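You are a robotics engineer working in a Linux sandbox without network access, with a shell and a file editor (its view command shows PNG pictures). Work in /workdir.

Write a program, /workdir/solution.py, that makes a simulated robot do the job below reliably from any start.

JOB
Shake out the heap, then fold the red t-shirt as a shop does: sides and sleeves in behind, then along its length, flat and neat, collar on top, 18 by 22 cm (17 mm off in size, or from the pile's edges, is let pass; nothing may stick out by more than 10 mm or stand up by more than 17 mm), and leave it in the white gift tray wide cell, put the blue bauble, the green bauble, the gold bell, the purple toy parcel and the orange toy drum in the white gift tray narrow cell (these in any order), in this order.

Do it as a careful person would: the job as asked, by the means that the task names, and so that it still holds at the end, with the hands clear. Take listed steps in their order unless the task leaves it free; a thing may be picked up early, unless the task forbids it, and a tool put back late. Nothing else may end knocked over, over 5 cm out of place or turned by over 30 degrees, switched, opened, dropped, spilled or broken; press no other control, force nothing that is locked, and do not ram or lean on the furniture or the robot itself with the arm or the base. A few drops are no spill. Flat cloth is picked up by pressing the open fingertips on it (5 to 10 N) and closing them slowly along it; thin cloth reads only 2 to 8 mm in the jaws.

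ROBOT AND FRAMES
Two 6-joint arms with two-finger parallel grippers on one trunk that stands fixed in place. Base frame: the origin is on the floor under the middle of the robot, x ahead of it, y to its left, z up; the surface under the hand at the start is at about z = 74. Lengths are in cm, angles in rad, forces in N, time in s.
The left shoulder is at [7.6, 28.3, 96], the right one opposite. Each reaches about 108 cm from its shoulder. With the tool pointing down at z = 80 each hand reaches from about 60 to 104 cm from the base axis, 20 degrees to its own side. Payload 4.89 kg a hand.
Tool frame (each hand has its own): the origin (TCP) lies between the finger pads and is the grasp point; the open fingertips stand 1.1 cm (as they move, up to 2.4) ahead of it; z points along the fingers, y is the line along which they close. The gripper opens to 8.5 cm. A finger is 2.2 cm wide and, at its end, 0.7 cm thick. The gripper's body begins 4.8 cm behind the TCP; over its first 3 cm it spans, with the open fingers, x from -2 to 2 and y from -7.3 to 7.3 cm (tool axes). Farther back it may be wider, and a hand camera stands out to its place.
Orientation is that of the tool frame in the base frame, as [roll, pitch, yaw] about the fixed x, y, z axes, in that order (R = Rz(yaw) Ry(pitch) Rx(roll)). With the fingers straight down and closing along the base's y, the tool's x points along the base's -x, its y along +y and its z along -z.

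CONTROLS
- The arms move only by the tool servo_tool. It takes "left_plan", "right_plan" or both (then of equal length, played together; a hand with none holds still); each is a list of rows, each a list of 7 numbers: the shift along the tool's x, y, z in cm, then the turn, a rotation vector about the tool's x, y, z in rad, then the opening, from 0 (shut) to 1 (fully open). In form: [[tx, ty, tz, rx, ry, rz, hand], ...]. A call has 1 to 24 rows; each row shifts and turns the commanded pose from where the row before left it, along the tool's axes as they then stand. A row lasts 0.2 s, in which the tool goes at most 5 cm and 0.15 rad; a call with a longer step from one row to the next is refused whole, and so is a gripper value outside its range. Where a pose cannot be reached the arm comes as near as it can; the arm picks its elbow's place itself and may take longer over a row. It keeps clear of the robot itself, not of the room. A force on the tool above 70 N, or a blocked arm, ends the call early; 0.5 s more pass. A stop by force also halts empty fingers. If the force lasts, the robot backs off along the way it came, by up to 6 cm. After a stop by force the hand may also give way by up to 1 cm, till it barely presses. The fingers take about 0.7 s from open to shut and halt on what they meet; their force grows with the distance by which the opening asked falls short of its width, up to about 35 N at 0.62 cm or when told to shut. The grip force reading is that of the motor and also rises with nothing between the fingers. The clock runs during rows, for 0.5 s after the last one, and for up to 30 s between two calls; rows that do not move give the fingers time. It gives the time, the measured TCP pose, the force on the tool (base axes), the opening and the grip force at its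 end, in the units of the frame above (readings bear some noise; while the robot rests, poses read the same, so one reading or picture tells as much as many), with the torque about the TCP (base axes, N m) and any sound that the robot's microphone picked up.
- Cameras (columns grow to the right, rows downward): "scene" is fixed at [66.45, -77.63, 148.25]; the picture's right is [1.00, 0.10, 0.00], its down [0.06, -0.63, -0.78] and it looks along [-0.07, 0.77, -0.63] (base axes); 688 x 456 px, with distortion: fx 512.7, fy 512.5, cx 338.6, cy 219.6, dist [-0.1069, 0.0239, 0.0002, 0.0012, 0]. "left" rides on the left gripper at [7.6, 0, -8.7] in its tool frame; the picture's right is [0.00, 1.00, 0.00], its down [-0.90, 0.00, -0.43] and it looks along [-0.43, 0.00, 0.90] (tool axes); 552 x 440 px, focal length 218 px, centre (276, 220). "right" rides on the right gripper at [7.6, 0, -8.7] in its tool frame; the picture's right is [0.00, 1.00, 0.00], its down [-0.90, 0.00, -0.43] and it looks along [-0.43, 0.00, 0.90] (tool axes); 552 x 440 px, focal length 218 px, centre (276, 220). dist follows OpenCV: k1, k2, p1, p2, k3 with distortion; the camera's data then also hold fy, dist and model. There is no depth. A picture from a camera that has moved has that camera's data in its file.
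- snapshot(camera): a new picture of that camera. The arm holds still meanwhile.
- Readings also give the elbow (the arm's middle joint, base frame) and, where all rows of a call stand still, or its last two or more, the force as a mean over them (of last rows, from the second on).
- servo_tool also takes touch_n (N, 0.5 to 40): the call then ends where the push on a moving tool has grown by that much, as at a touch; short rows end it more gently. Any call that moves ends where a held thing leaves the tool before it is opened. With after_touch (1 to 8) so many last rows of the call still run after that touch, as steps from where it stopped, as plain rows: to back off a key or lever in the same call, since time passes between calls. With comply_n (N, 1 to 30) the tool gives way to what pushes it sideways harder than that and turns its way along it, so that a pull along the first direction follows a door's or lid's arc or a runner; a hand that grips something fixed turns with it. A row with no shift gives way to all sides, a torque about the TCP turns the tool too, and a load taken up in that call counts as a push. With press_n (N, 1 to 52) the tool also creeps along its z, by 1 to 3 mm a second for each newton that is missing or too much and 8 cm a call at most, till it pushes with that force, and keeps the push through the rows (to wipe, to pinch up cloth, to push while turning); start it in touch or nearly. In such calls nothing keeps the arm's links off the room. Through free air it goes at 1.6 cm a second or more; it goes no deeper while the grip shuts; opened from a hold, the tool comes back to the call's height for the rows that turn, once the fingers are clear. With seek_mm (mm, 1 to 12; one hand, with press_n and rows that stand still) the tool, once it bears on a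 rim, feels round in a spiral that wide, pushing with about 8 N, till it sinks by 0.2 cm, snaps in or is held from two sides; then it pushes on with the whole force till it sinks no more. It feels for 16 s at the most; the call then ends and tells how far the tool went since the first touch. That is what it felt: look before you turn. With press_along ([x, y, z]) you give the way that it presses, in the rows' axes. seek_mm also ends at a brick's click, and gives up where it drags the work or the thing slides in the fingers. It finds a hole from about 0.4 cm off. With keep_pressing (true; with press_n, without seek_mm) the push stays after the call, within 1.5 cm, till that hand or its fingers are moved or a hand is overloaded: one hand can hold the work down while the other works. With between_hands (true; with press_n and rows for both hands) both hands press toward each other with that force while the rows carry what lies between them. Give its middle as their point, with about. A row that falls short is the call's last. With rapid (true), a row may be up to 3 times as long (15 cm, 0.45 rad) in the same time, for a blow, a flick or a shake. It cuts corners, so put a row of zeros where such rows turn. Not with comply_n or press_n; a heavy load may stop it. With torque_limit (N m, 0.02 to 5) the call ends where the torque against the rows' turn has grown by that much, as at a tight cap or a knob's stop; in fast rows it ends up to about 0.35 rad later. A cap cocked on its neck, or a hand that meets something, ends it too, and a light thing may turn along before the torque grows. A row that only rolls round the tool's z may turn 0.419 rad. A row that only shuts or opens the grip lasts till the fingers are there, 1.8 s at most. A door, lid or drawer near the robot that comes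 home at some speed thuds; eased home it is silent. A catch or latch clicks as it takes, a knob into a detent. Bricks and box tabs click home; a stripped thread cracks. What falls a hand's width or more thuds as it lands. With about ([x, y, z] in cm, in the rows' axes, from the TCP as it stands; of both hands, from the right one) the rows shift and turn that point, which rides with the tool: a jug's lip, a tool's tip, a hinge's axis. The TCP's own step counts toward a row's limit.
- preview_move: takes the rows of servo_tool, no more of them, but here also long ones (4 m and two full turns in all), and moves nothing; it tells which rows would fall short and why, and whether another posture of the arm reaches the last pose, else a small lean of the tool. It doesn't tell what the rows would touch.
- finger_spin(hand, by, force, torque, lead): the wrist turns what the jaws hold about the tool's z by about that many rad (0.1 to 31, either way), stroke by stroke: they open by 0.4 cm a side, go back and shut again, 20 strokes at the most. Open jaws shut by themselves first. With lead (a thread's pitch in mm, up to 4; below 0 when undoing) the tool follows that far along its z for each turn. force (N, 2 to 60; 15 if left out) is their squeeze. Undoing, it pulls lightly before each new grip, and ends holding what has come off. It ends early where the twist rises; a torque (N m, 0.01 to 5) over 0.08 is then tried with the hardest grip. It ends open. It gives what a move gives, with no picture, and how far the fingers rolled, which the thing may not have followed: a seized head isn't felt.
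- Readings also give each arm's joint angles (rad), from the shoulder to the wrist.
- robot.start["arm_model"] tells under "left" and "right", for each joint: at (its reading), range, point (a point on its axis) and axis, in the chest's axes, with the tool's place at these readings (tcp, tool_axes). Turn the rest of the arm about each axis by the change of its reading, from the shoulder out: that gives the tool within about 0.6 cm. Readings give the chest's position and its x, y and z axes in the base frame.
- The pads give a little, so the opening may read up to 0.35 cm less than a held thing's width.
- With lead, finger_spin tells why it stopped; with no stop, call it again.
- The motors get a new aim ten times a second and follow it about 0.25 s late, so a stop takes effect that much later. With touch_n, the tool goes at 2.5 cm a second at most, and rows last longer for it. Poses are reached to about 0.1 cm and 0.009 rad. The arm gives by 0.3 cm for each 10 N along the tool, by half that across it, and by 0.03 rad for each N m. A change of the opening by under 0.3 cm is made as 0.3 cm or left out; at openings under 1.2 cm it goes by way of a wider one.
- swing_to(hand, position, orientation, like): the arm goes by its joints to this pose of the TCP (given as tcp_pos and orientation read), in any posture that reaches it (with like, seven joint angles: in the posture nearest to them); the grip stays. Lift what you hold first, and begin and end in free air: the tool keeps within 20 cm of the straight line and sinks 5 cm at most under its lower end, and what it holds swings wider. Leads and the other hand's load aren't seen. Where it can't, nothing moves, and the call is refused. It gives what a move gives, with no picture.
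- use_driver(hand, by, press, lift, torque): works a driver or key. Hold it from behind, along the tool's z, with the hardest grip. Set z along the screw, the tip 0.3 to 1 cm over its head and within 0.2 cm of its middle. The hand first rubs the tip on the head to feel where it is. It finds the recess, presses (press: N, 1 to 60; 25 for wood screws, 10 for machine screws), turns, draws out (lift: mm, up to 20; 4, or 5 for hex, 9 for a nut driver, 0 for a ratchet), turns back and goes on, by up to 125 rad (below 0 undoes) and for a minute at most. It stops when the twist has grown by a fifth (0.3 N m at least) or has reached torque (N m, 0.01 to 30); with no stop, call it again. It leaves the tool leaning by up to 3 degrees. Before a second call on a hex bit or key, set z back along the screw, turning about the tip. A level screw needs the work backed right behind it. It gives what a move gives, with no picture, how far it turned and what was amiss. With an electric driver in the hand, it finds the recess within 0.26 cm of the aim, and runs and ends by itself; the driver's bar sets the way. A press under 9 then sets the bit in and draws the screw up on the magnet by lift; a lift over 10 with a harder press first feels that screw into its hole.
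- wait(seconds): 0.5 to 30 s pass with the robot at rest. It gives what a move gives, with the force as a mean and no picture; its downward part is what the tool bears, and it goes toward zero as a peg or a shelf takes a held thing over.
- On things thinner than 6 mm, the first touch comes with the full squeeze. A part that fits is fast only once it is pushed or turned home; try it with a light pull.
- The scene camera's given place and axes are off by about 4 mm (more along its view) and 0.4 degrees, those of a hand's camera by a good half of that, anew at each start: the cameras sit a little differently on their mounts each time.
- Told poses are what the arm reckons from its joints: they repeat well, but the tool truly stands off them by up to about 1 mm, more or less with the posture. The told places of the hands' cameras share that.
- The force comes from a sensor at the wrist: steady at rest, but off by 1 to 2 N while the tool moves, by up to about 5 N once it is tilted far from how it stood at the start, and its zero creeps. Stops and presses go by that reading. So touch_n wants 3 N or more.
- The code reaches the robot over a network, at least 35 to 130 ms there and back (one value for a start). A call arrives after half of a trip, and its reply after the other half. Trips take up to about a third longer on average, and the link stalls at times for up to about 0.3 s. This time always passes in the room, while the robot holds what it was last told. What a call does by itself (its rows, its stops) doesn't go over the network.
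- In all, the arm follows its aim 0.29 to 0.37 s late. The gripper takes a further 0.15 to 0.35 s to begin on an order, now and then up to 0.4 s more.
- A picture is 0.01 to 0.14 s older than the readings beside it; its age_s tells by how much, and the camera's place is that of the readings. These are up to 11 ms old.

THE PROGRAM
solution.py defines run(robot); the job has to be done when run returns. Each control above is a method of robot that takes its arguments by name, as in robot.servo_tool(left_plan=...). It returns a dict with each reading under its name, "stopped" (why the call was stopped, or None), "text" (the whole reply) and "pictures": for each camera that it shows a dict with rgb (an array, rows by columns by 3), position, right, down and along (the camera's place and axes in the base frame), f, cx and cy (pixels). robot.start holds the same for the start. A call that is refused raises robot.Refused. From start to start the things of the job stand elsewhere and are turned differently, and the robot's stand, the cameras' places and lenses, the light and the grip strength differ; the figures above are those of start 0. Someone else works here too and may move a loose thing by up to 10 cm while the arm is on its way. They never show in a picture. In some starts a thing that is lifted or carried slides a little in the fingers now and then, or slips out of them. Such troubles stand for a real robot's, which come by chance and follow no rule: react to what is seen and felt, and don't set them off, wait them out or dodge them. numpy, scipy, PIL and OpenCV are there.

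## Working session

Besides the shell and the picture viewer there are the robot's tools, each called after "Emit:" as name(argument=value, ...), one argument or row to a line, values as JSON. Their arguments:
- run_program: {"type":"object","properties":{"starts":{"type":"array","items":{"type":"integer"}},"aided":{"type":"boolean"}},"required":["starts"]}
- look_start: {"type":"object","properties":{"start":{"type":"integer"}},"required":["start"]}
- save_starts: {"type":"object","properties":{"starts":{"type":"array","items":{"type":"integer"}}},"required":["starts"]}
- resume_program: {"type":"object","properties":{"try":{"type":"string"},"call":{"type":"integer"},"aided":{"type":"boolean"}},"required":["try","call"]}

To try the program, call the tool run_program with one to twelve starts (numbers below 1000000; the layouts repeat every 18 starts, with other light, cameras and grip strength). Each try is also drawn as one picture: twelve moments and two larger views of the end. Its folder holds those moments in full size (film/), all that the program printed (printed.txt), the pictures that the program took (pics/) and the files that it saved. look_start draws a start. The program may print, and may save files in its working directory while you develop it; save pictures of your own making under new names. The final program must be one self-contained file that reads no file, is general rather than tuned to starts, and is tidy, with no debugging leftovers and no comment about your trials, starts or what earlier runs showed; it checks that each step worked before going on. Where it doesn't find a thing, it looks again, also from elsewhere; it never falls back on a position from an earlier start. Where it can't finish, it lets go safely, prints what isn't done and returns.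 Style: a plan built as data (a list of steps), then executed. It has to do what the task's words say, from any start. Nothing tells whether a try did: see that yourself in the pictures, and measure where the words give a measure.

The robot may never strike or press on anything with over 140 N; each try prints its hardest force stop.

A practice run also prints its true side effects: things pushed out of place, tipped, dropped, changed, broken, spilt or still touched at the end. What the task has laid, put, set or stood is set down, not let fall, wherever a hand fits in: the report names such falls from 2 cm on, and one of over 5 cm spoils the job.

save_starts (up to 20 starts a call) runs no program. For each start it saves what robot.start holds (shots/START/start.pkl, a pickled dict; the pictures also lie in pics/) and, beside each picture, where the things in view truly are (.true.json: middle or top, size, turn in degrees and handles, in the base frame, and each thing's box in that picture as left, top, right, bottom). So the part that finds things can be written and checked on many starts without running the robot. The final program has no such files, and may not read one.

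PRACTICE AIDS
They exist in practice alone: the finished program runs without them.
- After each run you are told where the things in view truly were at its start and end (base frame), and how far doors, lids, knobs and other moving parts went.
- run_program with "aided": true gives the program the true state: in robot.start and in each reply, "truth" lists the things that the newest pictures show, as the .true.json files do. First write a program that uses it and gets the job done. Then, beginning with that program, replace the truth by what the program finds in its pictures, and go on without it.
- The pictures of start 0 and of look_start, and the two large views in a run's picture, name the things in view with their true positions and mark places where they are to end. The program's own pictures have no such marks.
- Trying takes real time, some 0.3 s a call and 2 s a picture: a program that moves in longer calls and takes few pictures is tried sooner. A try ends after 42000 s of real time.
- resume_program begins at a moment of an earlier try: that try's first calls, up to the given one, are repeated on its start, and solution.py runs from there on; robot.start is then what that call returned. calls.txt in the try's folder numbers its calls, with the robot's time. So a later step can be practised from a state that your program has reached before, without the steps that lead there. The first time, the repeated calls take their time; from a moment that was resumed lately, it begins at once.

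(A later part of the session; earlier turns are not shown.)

Emit:
run_program(
  starts=[13,8,17,12,2,4,6,7,9,0,14,16],
  aided=true,
)

```text
start 13: the program ran to its end; ended at 435 s after 280 calls; force stops 0; side effects: none; picture: runs/027_start13/film.png
truly, at the start (base frame, cm): white gift tray wide cell top [66.0, 8.6, 74.4], turned -90.0 degrees; red t-shirt middle [59.0, -35.9, 77.6], its own corners (two of the hem, then the upper outer ends) [[65.2, -35.4, 74.1], [59.9, -35.9, 74.1], [55.3, -26.2, 74.1], [63.4, -42.7, 74.1]], the middle of its top edge [52.4, -34.4, 75.0], 18% lying open; blue bauble middle [47.4, 3.2, 76.5], turned -91.0 degrees; white gift tray narrow cell top [66.0, -6.4, 74.4], turned -90.0 degrees; green bauble middle [47.3, -2.8, 76.5], turned -91.0 degrees; gold bell middle [47.5, 9.2, 75.9], turned -91.0 degrees; purple toy parcel middle [47.6, 15.2, 75.8], turned -85.0 degrees; orange toy drum middle [47.6, 21.2, 75.7], turned -91.0 degrees; trimmings card middle [47.5, 9.2, 74.4], turned -91.0 degrees; white gift tray middle [66.0, 5.5, 76.0], turned -90.0 degrees
truly, at the end (base frame, cm): white gift tray wide cell top [66.0, 8.6, 74.4], turned -90.0 degrees; red t-shirt middle [63.3, 8.8, 76.4], its own corners (two of the hem, then the upper outer ends) [[72.2, 9.1, 75.0], [70.1, 5.6, 74.8], [68.6, 12.6, 76.7], [67.9, 2.4, 75.6]], the middle of its top edge [74.4, 9.4, 74.6], 24% lying open; blue bauble middle [71.1, -6.7, 76.4], turned -90.0 degrees; white gift tray narrow cell top [66.0, -6.4, 74.4], turned -90.0 degrees; green bauble middle [61.2, -6.9, 76.4], turned -91.0 degrees; gold bell middle [66.1, -6.3, 75.9], turned -91.0 degrees; purple toy parcel middle [76.2, -6.8, 75.8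], turned -90.0 degrees; orange toy drum middle [56.1, -6.6, 75.7], turned -91.0 degrees; white gift tray middle [66.0, 5.5, 76.0], turned -90.0 degrees; trimmings card middle [47.7, 9.2, 74.4], turned -90.0 degrees; checked tea towel middle [99.7, -2.9, 76.9], its own corners [[91.0, 7.5, 76.1], [98.7, 6.5, 74.1], [105.7, -13.5, 74.2], [93.9, 2.1, 80.3]], 16% lying open
Could not fold the left side in: the fold is not straight.
Could not fold the right side in: the fold is not straight.
Could not fold it into the wide cell: the pile measures 14.2 to 16.4 by 23.3 cm.
The plan has run to its end.

start 8: the program ran to its end; ended at 421 s after 276 calls; force stops 0; side effects: none; picture: runs/027_start8/film.png
truly, at the start (base frame, cm): white gift tray wide cell top [56.0, 23.6, 74.4], turned -90.0 degrees; red t-shirt middle [50.0, -19.2, 77.6], its own corners (two of the hem, then the upper outer ends) [[43.8, -19.6, 74.1], [49.0, -19.1, 74.1], [53.7, -28.8, 74.1], [45.5, -12.3, 74.1]], the middle of its top edge [56.6, -20.7, 75.0], 18% lying open; blue bauble middle [36.0, 20.1, 76.5], turned -85.0 degrees; white gift tray narrow cell top [56.0, 8.6, 74.4], turned -90.0 degrees; green bauble middle [36.5, 14.1, 76.5], turned -85.0 degrees; gold bell middle [35.5, 26.1, 75.9], turned -85.0 degrees; purple toy parcel middle [34.9, 32.0, 75.8], turned -79.0 degrees; orange toy drum middle [34.4, 38.0, 75.7], turned -85.0 degrees; white gift tray middle [56.0, 20.5, 76.0], turned -90.0 degrees
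truly, at the end (base frame, cm): white gift tray wide cell top [56.0, 23.6, 74.4], turned -90.0 degrees; red t-shirt middle [54.0, 22.8, 76.0], its own corners (two of the hem, then the upper outer ends) [[64.8, 28.1, 75.4], [61.3, 19.0, 75.0], [59.2, 24.3, 76.7], [58.5, 18.0, 75.9]], the middle of its top edge [64.5, 21.4, 74.6], 25% lying open; blue bauble middle [60.9, 8.4, 76.4], turned -85.0 degrees; white gift tray narrow cell top [56.0, 8.6, 74.4], turned -90.0 degrees; green bauble middle [51.0, 8.2, 76.4], turned -85.0 degrees; gold bell middle [55.9, 8.9, 75.9], turned -85.0 degrees; purple toy parcel middle [66.1, 8.2, 75.8], turned -90.0 degrees; orange toy drum middle [45.8, 8.3, 75.7], turned -85.0 degrees; white gift tray middle [56.0, 20.5, 76.0], turned -90.0 degrees; checked tea towel middle [89.7, 12.1, 76.9], its own corners [[81.0, 22.6, 76.1], [88.7, 21.5, 74.1], [95.7, 1.6, 74.2], [83.9, 17.1, 80.3]], 16% lying open; trimmings card middle [35.6, 26.1, 74.4], turned -85.0 degrees
Could not fold it into the wide cell: the pile measures 14.8 to 19.3 by 22.3 cm.
The plan has run to its end.

start 17: the program ran to its end; ended at 492 s after 278 calls; force stops 0; side effects: none; picture: runs/027_start17/film.png
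truly, at the start (base frame, cm): white gift tray wide cell top [66.0, 13.6, 74.4], turned -90.0 degrees; red t-shirt middle [60.0, -29.2, 77.6], its own corners (two of the hem, then the upper outer ends) [[53.8, -29.6, 74.1], [59.0, -29.2, 74.1], [63.7, -38.8, 74.1], [55.5, -22.4, 74.1]], the middle of its top edge [66.6, -30.7, 75.0], 18% lying open; blue bauble middle [45.8, 1.7, 76.5], turned -94.0 degrees; white gift tray narrow cell top [66.0, -1.4, 74.4], turned -90.0 degrees; green bauble middle [45.5, -4.3, 76.5], turned -94.0 degrees; gold bell middle [46.2, 7.7, 75.9], turned -94.0 degrees; purple toy parcel middle [46.6, 13.6, 75.8], turned -88.0 degrees; orange toy drum middle [47.0, 19.6, 75.7], turned -94.0 degrees; white gift tray middle [66.0, 10.5, 76.0], turned -90.0 degrees; trimmings card middle [46.2, 7.7, 74.4], turned -94.0 degrees
truly, at the end (base frame, cm): white gift tray wide cell top [66.0, 13.6, 74.4], turned -90.0 degrees; red t-shirt middle [63.7, 13.9, 76.0], its own corners (two of the hem, then the upper outer ends) [[72.1, 18.2, 75.4], [72.7, 13.0, 76.2], [68.4, 17.4, 77.3], [68.3, 14.1, 75.9]], the middle of its top edge [73.9, 12.5, 75.9], 24% lying open; blue bauble middle [70.9, -1.7, 76.4], turned -94.0 degrees; white gift tray narrow cell top [66.0, -1.4, 74.4], turned -90.0 degrees; green bauble middle [61.1, -1.7, 76.4], turned -94.0 degrees; gold bell middle [66.0, -1.0, 75.9], turned -94.0 degrees; purple toy parcel middle [76.3, -1.6, 75.8], turned -90.0 degrees; orange toy drum middle [55.8, -1.5, 75.7], turned -96.0 degrees; white gift tray middle [66.0, 10.5, 76.0], turned -90.0 degrees; trimmings card middle [46.2, 7.7, 74.4], turned -94.0 degrees; checked tea towel middle [99.7, 2.1, 76.9], its own corners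 [[91.0, 12.5, 76.1], [98.7, 11.5, 74.1], [105.7, -8.5, 74.2], [93.9, 7.1, 80.3]], 16% lying open
Could not fold it into the wide cell: the pile measures 15.9 to 18.7 by 21.4 cm.
The plan has run to its end.

start 12: the program ran to its end; ended at 409 s after 264 calls; force stops 0; side effects: none; picture: runs/027_start12/film.png
truly, at the start (base frame, cm): white gift tray wide cell top [66.0, 23.6, 74.4], turned -90.0 degrees; red t-shirt middle [59.0, -20.9, 77.6], its own corners (two of the hem, then the upper outer ends) [[65.2, -20.4, 74.1], [59.9, -20.9, 74.1], [55.3, -11.2, 74.1], [63.4, -27.7, 74.1]], the middle of its top edge [52.4, -19.4, 75.0], 18% lying open; blue bauble middle [46.2, 11.7, 76.5], turned -92.0 degrees; white gift tray narrow cell top [66.0, 8.6, 74.4], turned -90.0 degrees; green bauble middle [46.0, 5.7, 76.5], turned -92.0 degrees; gold bell middle [46.5, 17.7, 75.9], turned -92.0 degrees; purple toy parcel middle [46.8, 23.7, 75.8], turned -86.0 degrees; orange toy drum middle [47.0, 29.7, 75.7], turned -92.0 degrees; white gift tray middle [66.0, 20.5, 76.0], turned -90.0 degrees; trimmings card middle [46.5, 17.7, 74.4], turned -92.0 degrees
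truly, at the end (base frame, cm): white gift tray wide cell top [66.0, 23.6, 74.4], turned -90.0 degrees; red t-shirt middle [63.5, 23.6, 75.9], its own corners (two of the hem, then the upper outer ends) [[75.8, 26.3, 75.4], [72.0, 18.7, 75.3], [68.7, 28.3, 76.9], [67.3, 21.0, 75.2]], the middle of its top edge [74.0, 25.3, 76.1], 25% lying open; blue bauble middle [70.8, 8.2, 76.4], turned -93.0 degrees; white gift tray narrow cell top [66.0, 8.6, 74.4], turned -90.0 degrees; green bauble middle [60.8, 8.1, 76.4], turned -94.0 degrees; gold bell middle [65.6, 8.6, 75.9], turned -93.0 degrees; purple toy parcel middle [76.0, 8.4, 75.8], turned -90.0 degrees; orange toy drum middle [55.8, 8.4, 75.7], turned -93.0 degrees; white gift tray middle [66.0, 20.5, 76.0], turned -90.0 degrees; trimmings card middle [46.4, 17.7, 74.4], turned -93.0 degrees; checked tea towel middle [99.7, 12.1, 76.9], its own corners [[91.0, 22.5, 76.1], [98.7, 21.5, 74.1], [105.7, 1.5, 74.2], [93.9, 17.1, 80.3]], 16% lying open
Could not fold the right side in: the strip is 15.3 to 16.3 cm wide.
Could not fold it into the wide cell: the pile measures 15.2 to 17.9 by 22.2 cm.
The plan has run to its end.

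start 2: the program ran to its end; ended at 609 s after 357 calls; force stops 0; side effects: none; picture: runs/027_start2/film.png
truly, at the start (base frame, cm): white gift tray wide cell top [56.0, 23.6, 74.4], turned -90.0 degrees; red t-shirt middle [50.0, -19.2, 77.6], its own corners (two of the hem, then the upper outer ends) [[43.8, -19.6, 74.1], [49.0, -19.1, 74.1], [53.7, -28.8, 74.1], [45.5, -12.3, 74.1]], the middle of its top edge [56.6, -20.7, 75.0], 18% lying open; blue bauble middle [37.3, 15.1, 76.5], turned -88.0 degrees; white gift tray narrow cell top [56.0, 8.6, 74.4], turned -90.0 degrees; green bauble middle [37.5, 9.1, 76.5], turned -88.0 degrees; gold bell middle [37.2, 21.1, 75.9], turned -88.0 degrees; purple toy parcel middle [37.0, 27.1, 75.8], turned -82.0 degrees; orange toy drum middle [36.8, 33.1, 75.7], turned -88.0 degrees; white gift tray middle [56.0, 20.5, 76.0], turned -90.0 degrees; trimmings card middle [37.2, 21.1, 74.4], turned -88.0 degrees
truly, at the end (base frame, cm): white gift tray wide cell top [56.0, 23.6, 74.4], turned -90.0 degrees; red t-shirt middle [53.6, 22.9, 76.2], its own corners (two of the hem, then the upper outer ends) [[64.5, 25.5, 74.6], [61.2, 19.5, 75.7], [58.6, 25.4, 77.8], [58.5, 22.4, 77.7]], the middle of its top edge [63.2, 23.7, 75.3], 23% lying open; blue bauble middle [60.7, 8.4, 76.4], turned -89.0 degrees; white gift tray narrow cell top [56.0, 8.6, 74.4], turned -90.0 degrees; green bauble middle [50.9, 8.3, 76.4], turned -90.0 degrees; gold bell middle [55.7, 8.8, 75.9], turned -89.0 degrees; purple toy parcel middle [65.9, 8.4, 75.8], turned -90.0 degrees; orange toy drum middle [45.6, 8.7, 75.7], turned -83.0 degrees; white gift tray middle [56.0, 20.5, 76.0], turned -90.0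 degrees; trimmings card middle [37.0, 21.0, 74.4], turned -89.0 degrees; checked tea towel middle [89.7, 12.1, 76.9], its own corners [[81.0, 22.6, 76.1], [88.7, 21.5, 74.1], [95.7, 1.6, 74.2], [83.9, 17.1, 80.3]], 16% lying open
Could not spread the shirt: the shirt will not lie flat.
Could not fold it into the wide cell: the pile measures 15.8 to 18.0 by 21.1 cm.
The plan has run to its end.

start 4: the program ran to its end; ended at 435 s after 289 calls; force stops 0; side effects: none; picture: runs/027_start4/film.png
truly, at the start (base frame, cm): white gift tray wide cell top [56.0, 18.6, 74.4], turned -90.0 degrees; red t-shirt middle [49.0, -25.9, 77.6], its own corners (two of the hem, then the upper outer ends) [[55.2, -25.4, 74.1], [49.9, -25.9, 74.1], [45.3, -16.2, 74.1], [53.4, -32.7, 74.1]], the middle of its top edge [42.4, -24.4, 75.0], 18% lying open; blue bauble middle [36.9, 12.3, 76.5], turned -89.0 degrees; white gift tray narrow cell top [56.0, 3.6, 74.4], turned -90.0 degrees; green bauble middle [37.1, 6.3, 76.5], turned -89.0 degrees; gold bell middle [36.8, 18.3, 75.9], turned -89.0 degrees; purple toy parcel middle [36.7, 24.3, 75.8], turned -83.0 degrees; orange toy drum middle [36.6, 30.3, 75.7], turned -89.0 degrees; white gift tray middle [56.0, 15.5, 76.0], turned -90.0 degrees; trimmings card middle [36.8, 18.3, 74.4], turned -89.0 degrees
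truly, at the end (base frame, cm): white gift tray wide cell top [56.0, 18.6, 74.4], turned -90.0 degrees; red t-shirt middle [58.8, 19.2, 76.3], its own corners (two of the hem, then the upper outer ends) [[51.7, 18.9, 74.7], [47.8, 26.0, 76.0], [55.9, 14.0, 76.4], [53.5, 22.3, 76.6]], the middle of its top edge [49.2, 20.5, 74.9], 24% lying open; blue bauble middle [61.2, 3.5, 76.4], turned -89.0 degrees; white gift tray narrow cell top [56.0, 3.6, 74.4], turned -90.0 degrees; green bauble middle [51.4, 3.4, 76.4], turned -88.0 degrees; gold bell middle [56.2, 4.1, 75.9], turned -88.0 degrees; purple toy parcel middle [66.3, 3.7, 75.8], turned -90.0 degrees; orange toy drum middle [46.0, 3.6, 75.7], turned -85.0 degrees; white gift tray middle [56.0, 15.5, 76.0], turned -90.0 degrees; trimmings card middle [37.1, 18.3, 74.4], turned -88.0 degrees; checked tea towel middle [89.7, 7.1, 76.9], its own corners [[81.0, 17.6, 76.1], [88.7, 16.5, 74.1], [95.7, -3.4, 74.2], [83.9, 12.1, 80.3]], 16% lying open
Could not spread the shirt: no pair of corners lies free.
Could not fold the right side in: the fold is not straight.
Could not fold it into the wide cell: the pile measures 15.7 to 18.2 by 21.0 cm.
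The plan has run to its end.

start 6: the program ran to its end; ended at 503 s after 299 calls; force stops 0; side effects: none; picture: runs/027_start6/film.png
truly, at the start (base frame, cm): white gift tray wide cell top [56.0, 18.6, 74.4], turned -90.0 degrees; red t-shirt middle [50.0, -24.2, 77.6], its own corners (two of the hem, then the upper outer ends) [[43.8, -24.6, 74.1], [49.0, -24.1, 74.1], [53.7, -33.8, 74.1], [45.5, -17.3, 74.1]], the middle of its top edge [56.6, -25.7, 75.0], 18% lying open; blue bauble middle [36.1, 12.8, 76.5], turned -81.0 degrees; white gift tray narrow cell top [56.0, 3.6, 74.4], turned -90.0 degrees; green bauble middle [37.1, 6.8, 76.5], turned -81.0 degrees; gold bell middle [35.1, 18.7, 75.9], turned -81.0 degrees; purple toy parcel middle [34.1, 24.6, 75.8], turned -75.0 degrees; orange toy drum middle [33.1, 30.5, 75.7], turned -81.0 degrees; white gift tray middle [56.0, 15.5, 76.0], turned -90.0 degrees
truly, at the end (base frame, cm): white gift tray wide cell top [56.0, 18.6, 74.4], turned -90.0 degrees; red t-shirt middle [53.3, 18.5, 76.0], its own corners (two of the hem, then the upper outer ends) [[62.1, 19.5, 75.1], [62.9, 17.4, 74.9], [57.6, 19.1, 77.5], [54.7, 19.5, 76.1]], the middle of its top edge [63.4, 17.7, 75.1], 24% lying open; blue bauble middle [60.7, 3.3, 76.4], turned -81.0 degrees; white gift tray narrow cell top [56.0, 3.6, 74.4], turned -90.0 degrees; green bauble middle [51.0, 3.3, 76.4], turned -80.0 degrees; gold bell middle [55.8, 4.0, 75.9], turned -80.0 degrees; purple toy parcel middle [65.9, 3.2, 75.8], turned -90.0 degrees; orange toy drum middle [45.7, 3.5, 75.7], turned -81.0 degrees; white gift tray middle [56.0, 15.5, 76.0], turned -90.0 degrees; checked tea towel middle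 [89.7, 7.1, 76.9], its own corners [[81.0, 17.6, 76.1], [88.7, 16.5, 74.1], [95.7, -3.4, 74.2], [83.9, 12.1, 80.3]], 16% lying open; trimmings card middle [35.1, 18.7, 74.4], turned -80.0 degrees
Could not spread the shirt: no pair of corners lies free.
The plan has run to its end.

start 7: the program ran to its end; ended at 426 s after 300 calls; force stops 0; side effects: none; picture: runs/027_start7/film.png
truly, at the start (base frame, cm): white gift tray wide cell top [51.0, 23.6, 74.4], turned -90.0 degrees; red t-shirt middle [44.0, -20.9, 77.6], its own corners (two of the hem, then the upper outer ends) [[50.2, -20.4, 74.1], [44.9, -20.9, 74.1], [40.3, -11.2, 74.1], [48.4, -27.7, 74.1]], the middle of its top edge [37.4, -19.4, 75.0], 18% lying open; blue bauble middle [31.0, 9.7, 76.5], turned -93.0 degrees; white gift tray narrow cell top [51.0, 8.6, 74.4], turned -90.0 degrees; green bauble middle [30.7, 3.7, 76.5], turned -93.0 degrees; gold bell middle [31.4, 15.7, 75.9], turned -93.0 degrees; purple toy parcel middle [31.7, 21.7, 75.8], turned -87.0 degrees; orange toy drum middle [32.0, 27.7, 75.7], turned -93.0 degrees; white gift tray middle [51.0, 20.5, 76.0], turned -90.0 degrees; trimmings card middle [31.4, 15.7, 74.4], turned -93.0 degrees; shirt carton middle [80.4, -27.6, 76.5], turned -81.0 degrees; checked tea towel middle [84.7, 12.1, 76.9], its own corners [[76.0, 22.6, 76.1], [83.7, 21.5, 74.1], [90.7, 1.6, 74.2], [78.9, 17.1, 80.3]], 16% lying open
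truly, at the end (base frame, cm): white gift tray wide cell top [51.0, 23.6, 74.4], turned -90.0 degrees; red t-shirt middle [48.2, 22.8, 76.2], its own corners (two of the hem, then the upper outer ends) [[60.3, 25.9, 75.5], [55.4, 20.7, 75.9], [53.8, 24.4, 77.2], [49.7, 21.2, 75.3]], the middle of its top edge [56.8, 23.9, 74.9], 23% lying open; blue bauble middle [31.0, 9.7, 76.5], turned -93.0 degrees; white gift tray narrow cell top [51.0, 8.6, 74.4], turned -90.0 degrees; green bauble middle [30.7, 3.7, 76.5], turned -93.0 degrees; gold bell middle [31.4, 15.7, 75.9], turned -93.0 degrees; purple toy parcel middle [61.1, 8.3, 75.8], turned -90.0 degrees; orange toy drum middle [32.0, 27.7, 75.7], turned -93.0 degrees; white gift tray middle [51.0, 20.5, 76.0], turned -90.0 degrees; trimmings card middle [31.4, 15.7, 74.4], turned -93.0 degrees
Could not fold the right side in: the strip is 15.3 to 16.1 cm wide.
Could not fold it into the wide cell: the pile measures 15.5 to 16.7 by 22.1 cm.
Could not pack the orange toy drum: no orange toy drum in view.
Could not pack the orange toy drum: no orange toy drum in view.
Could not pack the orange toy drum: no orange toy drum in view.
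Could not pack the orange toy drum: no orange toy drum in view.
Could not pack the orange toy drum: no orange toy drum in view.
Could not pack the orange toy drum: no orange toy drum in view.
Could not pack the orange toy drum: no orange toy drum in view.
Not done: pack the orange toy drum, pack the gold bell, pack the blue bauble, pack the green bauble, check the narrow cell.

start 9: the program ran to its end; ended at 425 s after 264 calls; force stops 0; side effects: none; picture: runs/027_start9/film.png
truly, at the start (base frame, cm): white gift tray wide cell top [56.0, 23.6, 74.4], turned -90.0 degrees; red t-shirt middle [49.0, -20.8, 77.6], its own corners (two of the hem, then the upper outer ends) [[55.2, -20.4, 74.1], [49.9, -20.9, 74.1], [45.3, -11.2, 74.1], [53.5, -27.7, 74.1]], the middle of its top edge [42.4, -19.3, 75.0], 18% lying open; blue bauble middle [37.2, 13.6, 76.5], turned -88.0 degrees; white gift tray narrow cell top [56.0, 8.6, 74.4], turned -90.0 degrees; green bauble middle [37.4, 7.6, 76.5], turned -88.0 degrees; gold bell middle [37.0, 19.5, 75.9], turned -88.0 degrees; purple toy parcel middle [36.8, 25.5, 75.8], turned -82.0 degrees; orange toy drum middle [36.5, 31.5, 75.7], turned -88.0 degrees; white gift tray middle [56.0, 20.5, 76.0], turned -90.0 degrees; trimmings card middle [37.0, 19.5, 74.4], turned -88.0 degrees; checked tea towel middle [89.7, 12.1, 76.9], its own corners [[81.0, 22.6, 76.1], [88.7, 21.6, 74.1], [95.7, 1.6, 74.2], [83.9, 17.2, 80.3]], 16% lying open
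truly, at the end (base frame, cm): white gift tray wide cell top [56.0, 23.6, 74.4], turned -90.0 degrees; red t-shirt middle [53.9, 23.3, 75.9], its own corners (two of the hem, then the upper outer ends) [[64.6, 26.3, 74.8], [63.2, 20.9, 75.4], [58.6, 25.7, 77.4], [57.3, 21.0, 75.9]], the middle of its top edge [64.0, 23.4, 75.0], 24% lying open; blue bauble middle [60.5, 8.4, 76.4], turned -88.0 degrees; white gift tray narrow cell top [55.9, 8.6, 74.4], turned -90.0 degrees; green bauble middle [50.6, 8.5, 76.4], turned -89.0 degrees; gold bell middle [55.5, 8.9, 75.9], turned -88.0 degrees; purple toy parcel middle [65.7, 8.3, 75.8], turned -90.0 degrees; orange toy drum middle [45.5, 8.7, 75.7], turned -88.0 degrees; white gift tray middle [55.9, 20.5, 76.0], turned -90.0 degrees; trimmings card middle [36.8, 19.6, 74.4], turned -89.0 degrees; checked tea towel middle [89.7, 12.1, 76.9], its own corners [[81.0, 22.6, 76.1], [88.7, 21.6, 74.1], [95.7, 1.6, 74.2], [83.9, 17.2, 80.3]], 16% lying open
The plan has run to its end.

start 0: the program ran to its end; ended at 336 s after 223 calls; force stops 0; side effects: none; picture: runs/027_start0/film.png
truly, at the start (base frame, cm): white gift tray wide cell top [56.0, 23.6, 74.4], turned -90.0 degrees; red t-shirt middle [50.0, -19.2, 77.6], its own corners (two of the hem, then the upper outer ends) [[43.8, -19.6, 74.1], [49.0, -19.1, 74.1], [53.7, -28.8, 74.1], [45.5, -12.3, 74.1]], the middle of its top edge [56.6, -20.7, 75.0], 18% lying open; blue bauble middle [37.0, 11.4, 76.5], turned -86.0 degrees; white gift tray narrow cell top [56.0, 8.6, 74.4], turned -90.0 degrees; green bauble middle [37.4, 5.4, 76.5], turned -86.0 degrees; gold bell middle [36.7, 17.4, 75.9], turned -86.0 degrees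; purple toy parcel middle [36.3, 23.4, 75.8], turned -80.0 degrees; orange toy drum middle [35.9, 29.4, 75.7], turned -86.0 degrees; white gift tray middle [56.0, 20.5, 76.0], turned -90.0 degrees; trimmings card middle [36.7, 17.4, 74.4], turned -86.0 degrees; checked tea towel middle [89.7, 12.1, 76.9], its own corners [[81.0, 22.6, 76.1], [88.7, 21.5, 74.1], [95.7, 1.6, 74.2], [83.9, 17.1, 80.3]], 16% lying open
truly, at the end (base frame, cm): white gift tray wide cell top [56.0, 23.6, 74.4], turned -90.0 degrees; red t-shirt middle [53.0, 23.0, 76.1], its own corners (two of the hem, then the upper outer ends) [[63.8, 24.9, 74.9], [62.1, 19.0, 75.2], [57.5, 25.2, 77.7], [56.6, 20.0, 76.1]], the middle of its top edge [61.9, 22.7, 74.6], 23% lying open; blue bauble middle [61.1, 8.4, 76.4], turned -86.0 degrees; white gift tray narrow cell top [56.0, 8.6, 74.4], turned -90.0 degrees; green bauble middle [51.1, 8.3, 76.4], turned -86.0 degrees; gold bell middle [56.0, 8.9, 75.9], turned -86.0 degrees; purple toy parcel middle [66.2, 8.4, 75.8], turned -90.0 degrees; orange toy drum middle [45.8, 8.7, 75.7], turned -86.0 degrees; white gift tray middle [56.0, 20.5, 76.0], turned -90.0 degrees; trimmings card middle [36.8, 17.4, 74.4], turned -86.0 degrees; checked tea towel middle [89.7, 12.1, 76.9], its own corners [[81.0, 22.6, 76.1], [88.7, 21.5, 74.1], [95.7, 1.6, 74.2], [83.9, 17.1, 80.3]], 16% lying open
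The plan has run to its end.

start 14: the program ran to its end; ended at 382 s after 247 calls; force stops 0; side effects: none; picture: runs/027_start14/film.png
truly, at the start (base frame, cm): white gift tray wide cell top [61.0, 18.6, 74.4], turned -90.0 degrees; red t-shirt middle [55.0, -24.2, 77.6], its own corners (two of the hem, then the upper outer ends) [[48.8, -24.6, 74.1], [54.0, -24.1, 74.1], [58.7, -33.8, 74.1], [50.5, -17.3, 74.1]], the middle of its top edge [61.6, -25.7, 75.0], 18% lying open; blue bauble middle [40.3, 13.4, 76.5], turned -95.0 degrees; white gift tray narrow cell top [61.0, 3.6, 74.4], turned -90.0 degrees; green bauble middle [39.8, 7.5, 76.5], turned -95.0 degrees; gold bell middle [40.8, 19.4, 75.9], turned -95.0 degrees; purple toy parcel middle [41.3, 25.4, 75.8], turned -89.0 degrees; orange toy drum middle [41.9, 31.4, 75.7], turned -95.0 degrees; trimmings card middle [40.8, 19.4, 74.4], turned -95.0 degrees; white gift tray middle [61.0, 15.5, 76.0], turned -90.0 degrees
truly, at the end (base frame, cm): white gift tray wide cell top [61.0, 18.6, 74.4], turned -90.0 degrees; red t-shirt middle [58.9, 18.8, 75.9], its own corners (two of the hem, then the upper outer ends) [[67.7, 20.7, 76.9], [68.4, 15.5, 75.8], [63.6, 21.2, 77.3], [61.7, 17.9, 75.7]], the middle of its top edge [68.5, 18.7, 75.0], 24% lying open; blue bauble middle [66.0, 3.5, 76.4], turned -95.0 degrees; white gift tray narrow cell top [61.0, 3.6, 74.4], turned -90.0 degrees; green bauble middle [56.1, 3.4, 76.4], turned -95.0 degrees; gold bell middle [61.0, 4.0, 75.9], turned -95.0 degrees; purple toy parcel middle [71.3, 3.7, 75.8], turned -89.0 degrees; orange toy drum middle [50.9, 3.6, 75.7], turned -95.0 degrees; white gift tray middle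 [61.0, 15.5, 76.0], turned -90.0 degrees; checked tea towel middle [94.7, 7.1, 76.9], its own corners [[86.0, 17.5, 76.1], [93.7, 16.5, 74.1], [100.7, -3.5, 74.2], [88.9, 12.1, 80.3]], 16% lying open; trimmings card middle [41.0, 19.4, 74.4], turned -94.0 degrees
Could not fold it into the wide cell: the pile measures 15.3 to 18.4 by 21.7 cm.
The plan has run to its end.

start 16: the program ran to its end; ended at 404 s after 278 calls; force stops 0; side effects: none; picture: runs/027_start16/film.png
truly, at the start (base frame, cm): white gift tray wide cell top [56.0, 13.6, 74.4], turned -90.0 degrees; red t-shirt middle [49.0, -30.9, 77.6], its own corners (two of the hem, then the upper outer ends) [[55.2, -30.4, 74.1], [49.9, -30.9, 74.1], [45.3, -21.2, 74.1], [53.4, -37.7, 74.1]], the middle of its top edge [42.4, -29.4, 75.0], 18% lying open; blue bauble middle [37.3, 11.5, 76.5], turned -90.0 degrees; white gift tray narrow cell top [56.0, -1.4, 74.4], turned -90.0 degrees; green bauble middle [37.2, 5.5, 76.5], turned -90.0 degrees; gold bell middle [37.3, 17.5, 75.9], turned -90.0 degrees; purple toy parcel middle [37.4, 23.5, 75.8], turned -84.0 degrees; orange toy drum middle [37.4, 29.5, 75.7], turned -90.0 degrees; white gift tray middle [56.0, 10.5, 76.0], turned -90.0 degrees; trimmings card middle [37.3, 17.5, 74.4], turned -90.0 degrees; shirt carton middle [83.6, -45.5, 76.5], turned -74.0 degrees; checked tea towel middle [89.7, 2.1, 76.9], its own corners [[81.0, 12.6, 76.1], [88.7, 11.5, 74.1], [95.7, -8.4, 74.2], [83.9, 7.1, 80.3]], 16% lying open
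truly, at the end (base frame, cm): white gift tray wide cell top [56.0, 13.6, 74.4], turned -90.0 degrees; red t-shirt middle [53.8, 12.9, 75.9], its own corners (two of the hem, then the upper outer ends) [[63.9, 13.1, 75.5], [64.0, 11.1, 75.6], [59.7, 15.6, 77.0], [59.4, 8.4, 75.7]], the middle of its top edge [63.8, 12.8, 75.8], 25% lying open; blue bauble middle [60.8, -1.7, 76.4], turned -90.0 degrees; white gift tray narrow cell top [56.0, -1.4, 74.4], turned -90.0 degrees; green bauble middle [51.1, -1.7, 76.4], turned -90.0 degrees; gold bell middle [56.0, -1.2, 75.9], turned -90.0 degrees; purple toy parcel middle [66.1, -1.8, 75.8], turned -90.0 degrees; orange toy drum middle [45.7, -1.6, 75.7], turned -90.0 degrees; white gift tray middle [56.0, 10.5, 76.0], turned -90.0 degrees; checked tea towel middle [89.7, 2.1, 76.9], its own corners [[81.0, 12.6, 76.1], [88.7, 11.5, 74.1], [95.7, -8.4, 74.2], [83.9, 7.1, 80.3]], 16% lying open; trimmings card middle [37.5, 17.5, 74.4], turned -90.0 degrees
Could not fold the left side in: the fold is not straight.
Could not fold it into the wide cell: the pile measures 15.9 to 18.6 by 22.0 cm.
The plan has run to its end.
```

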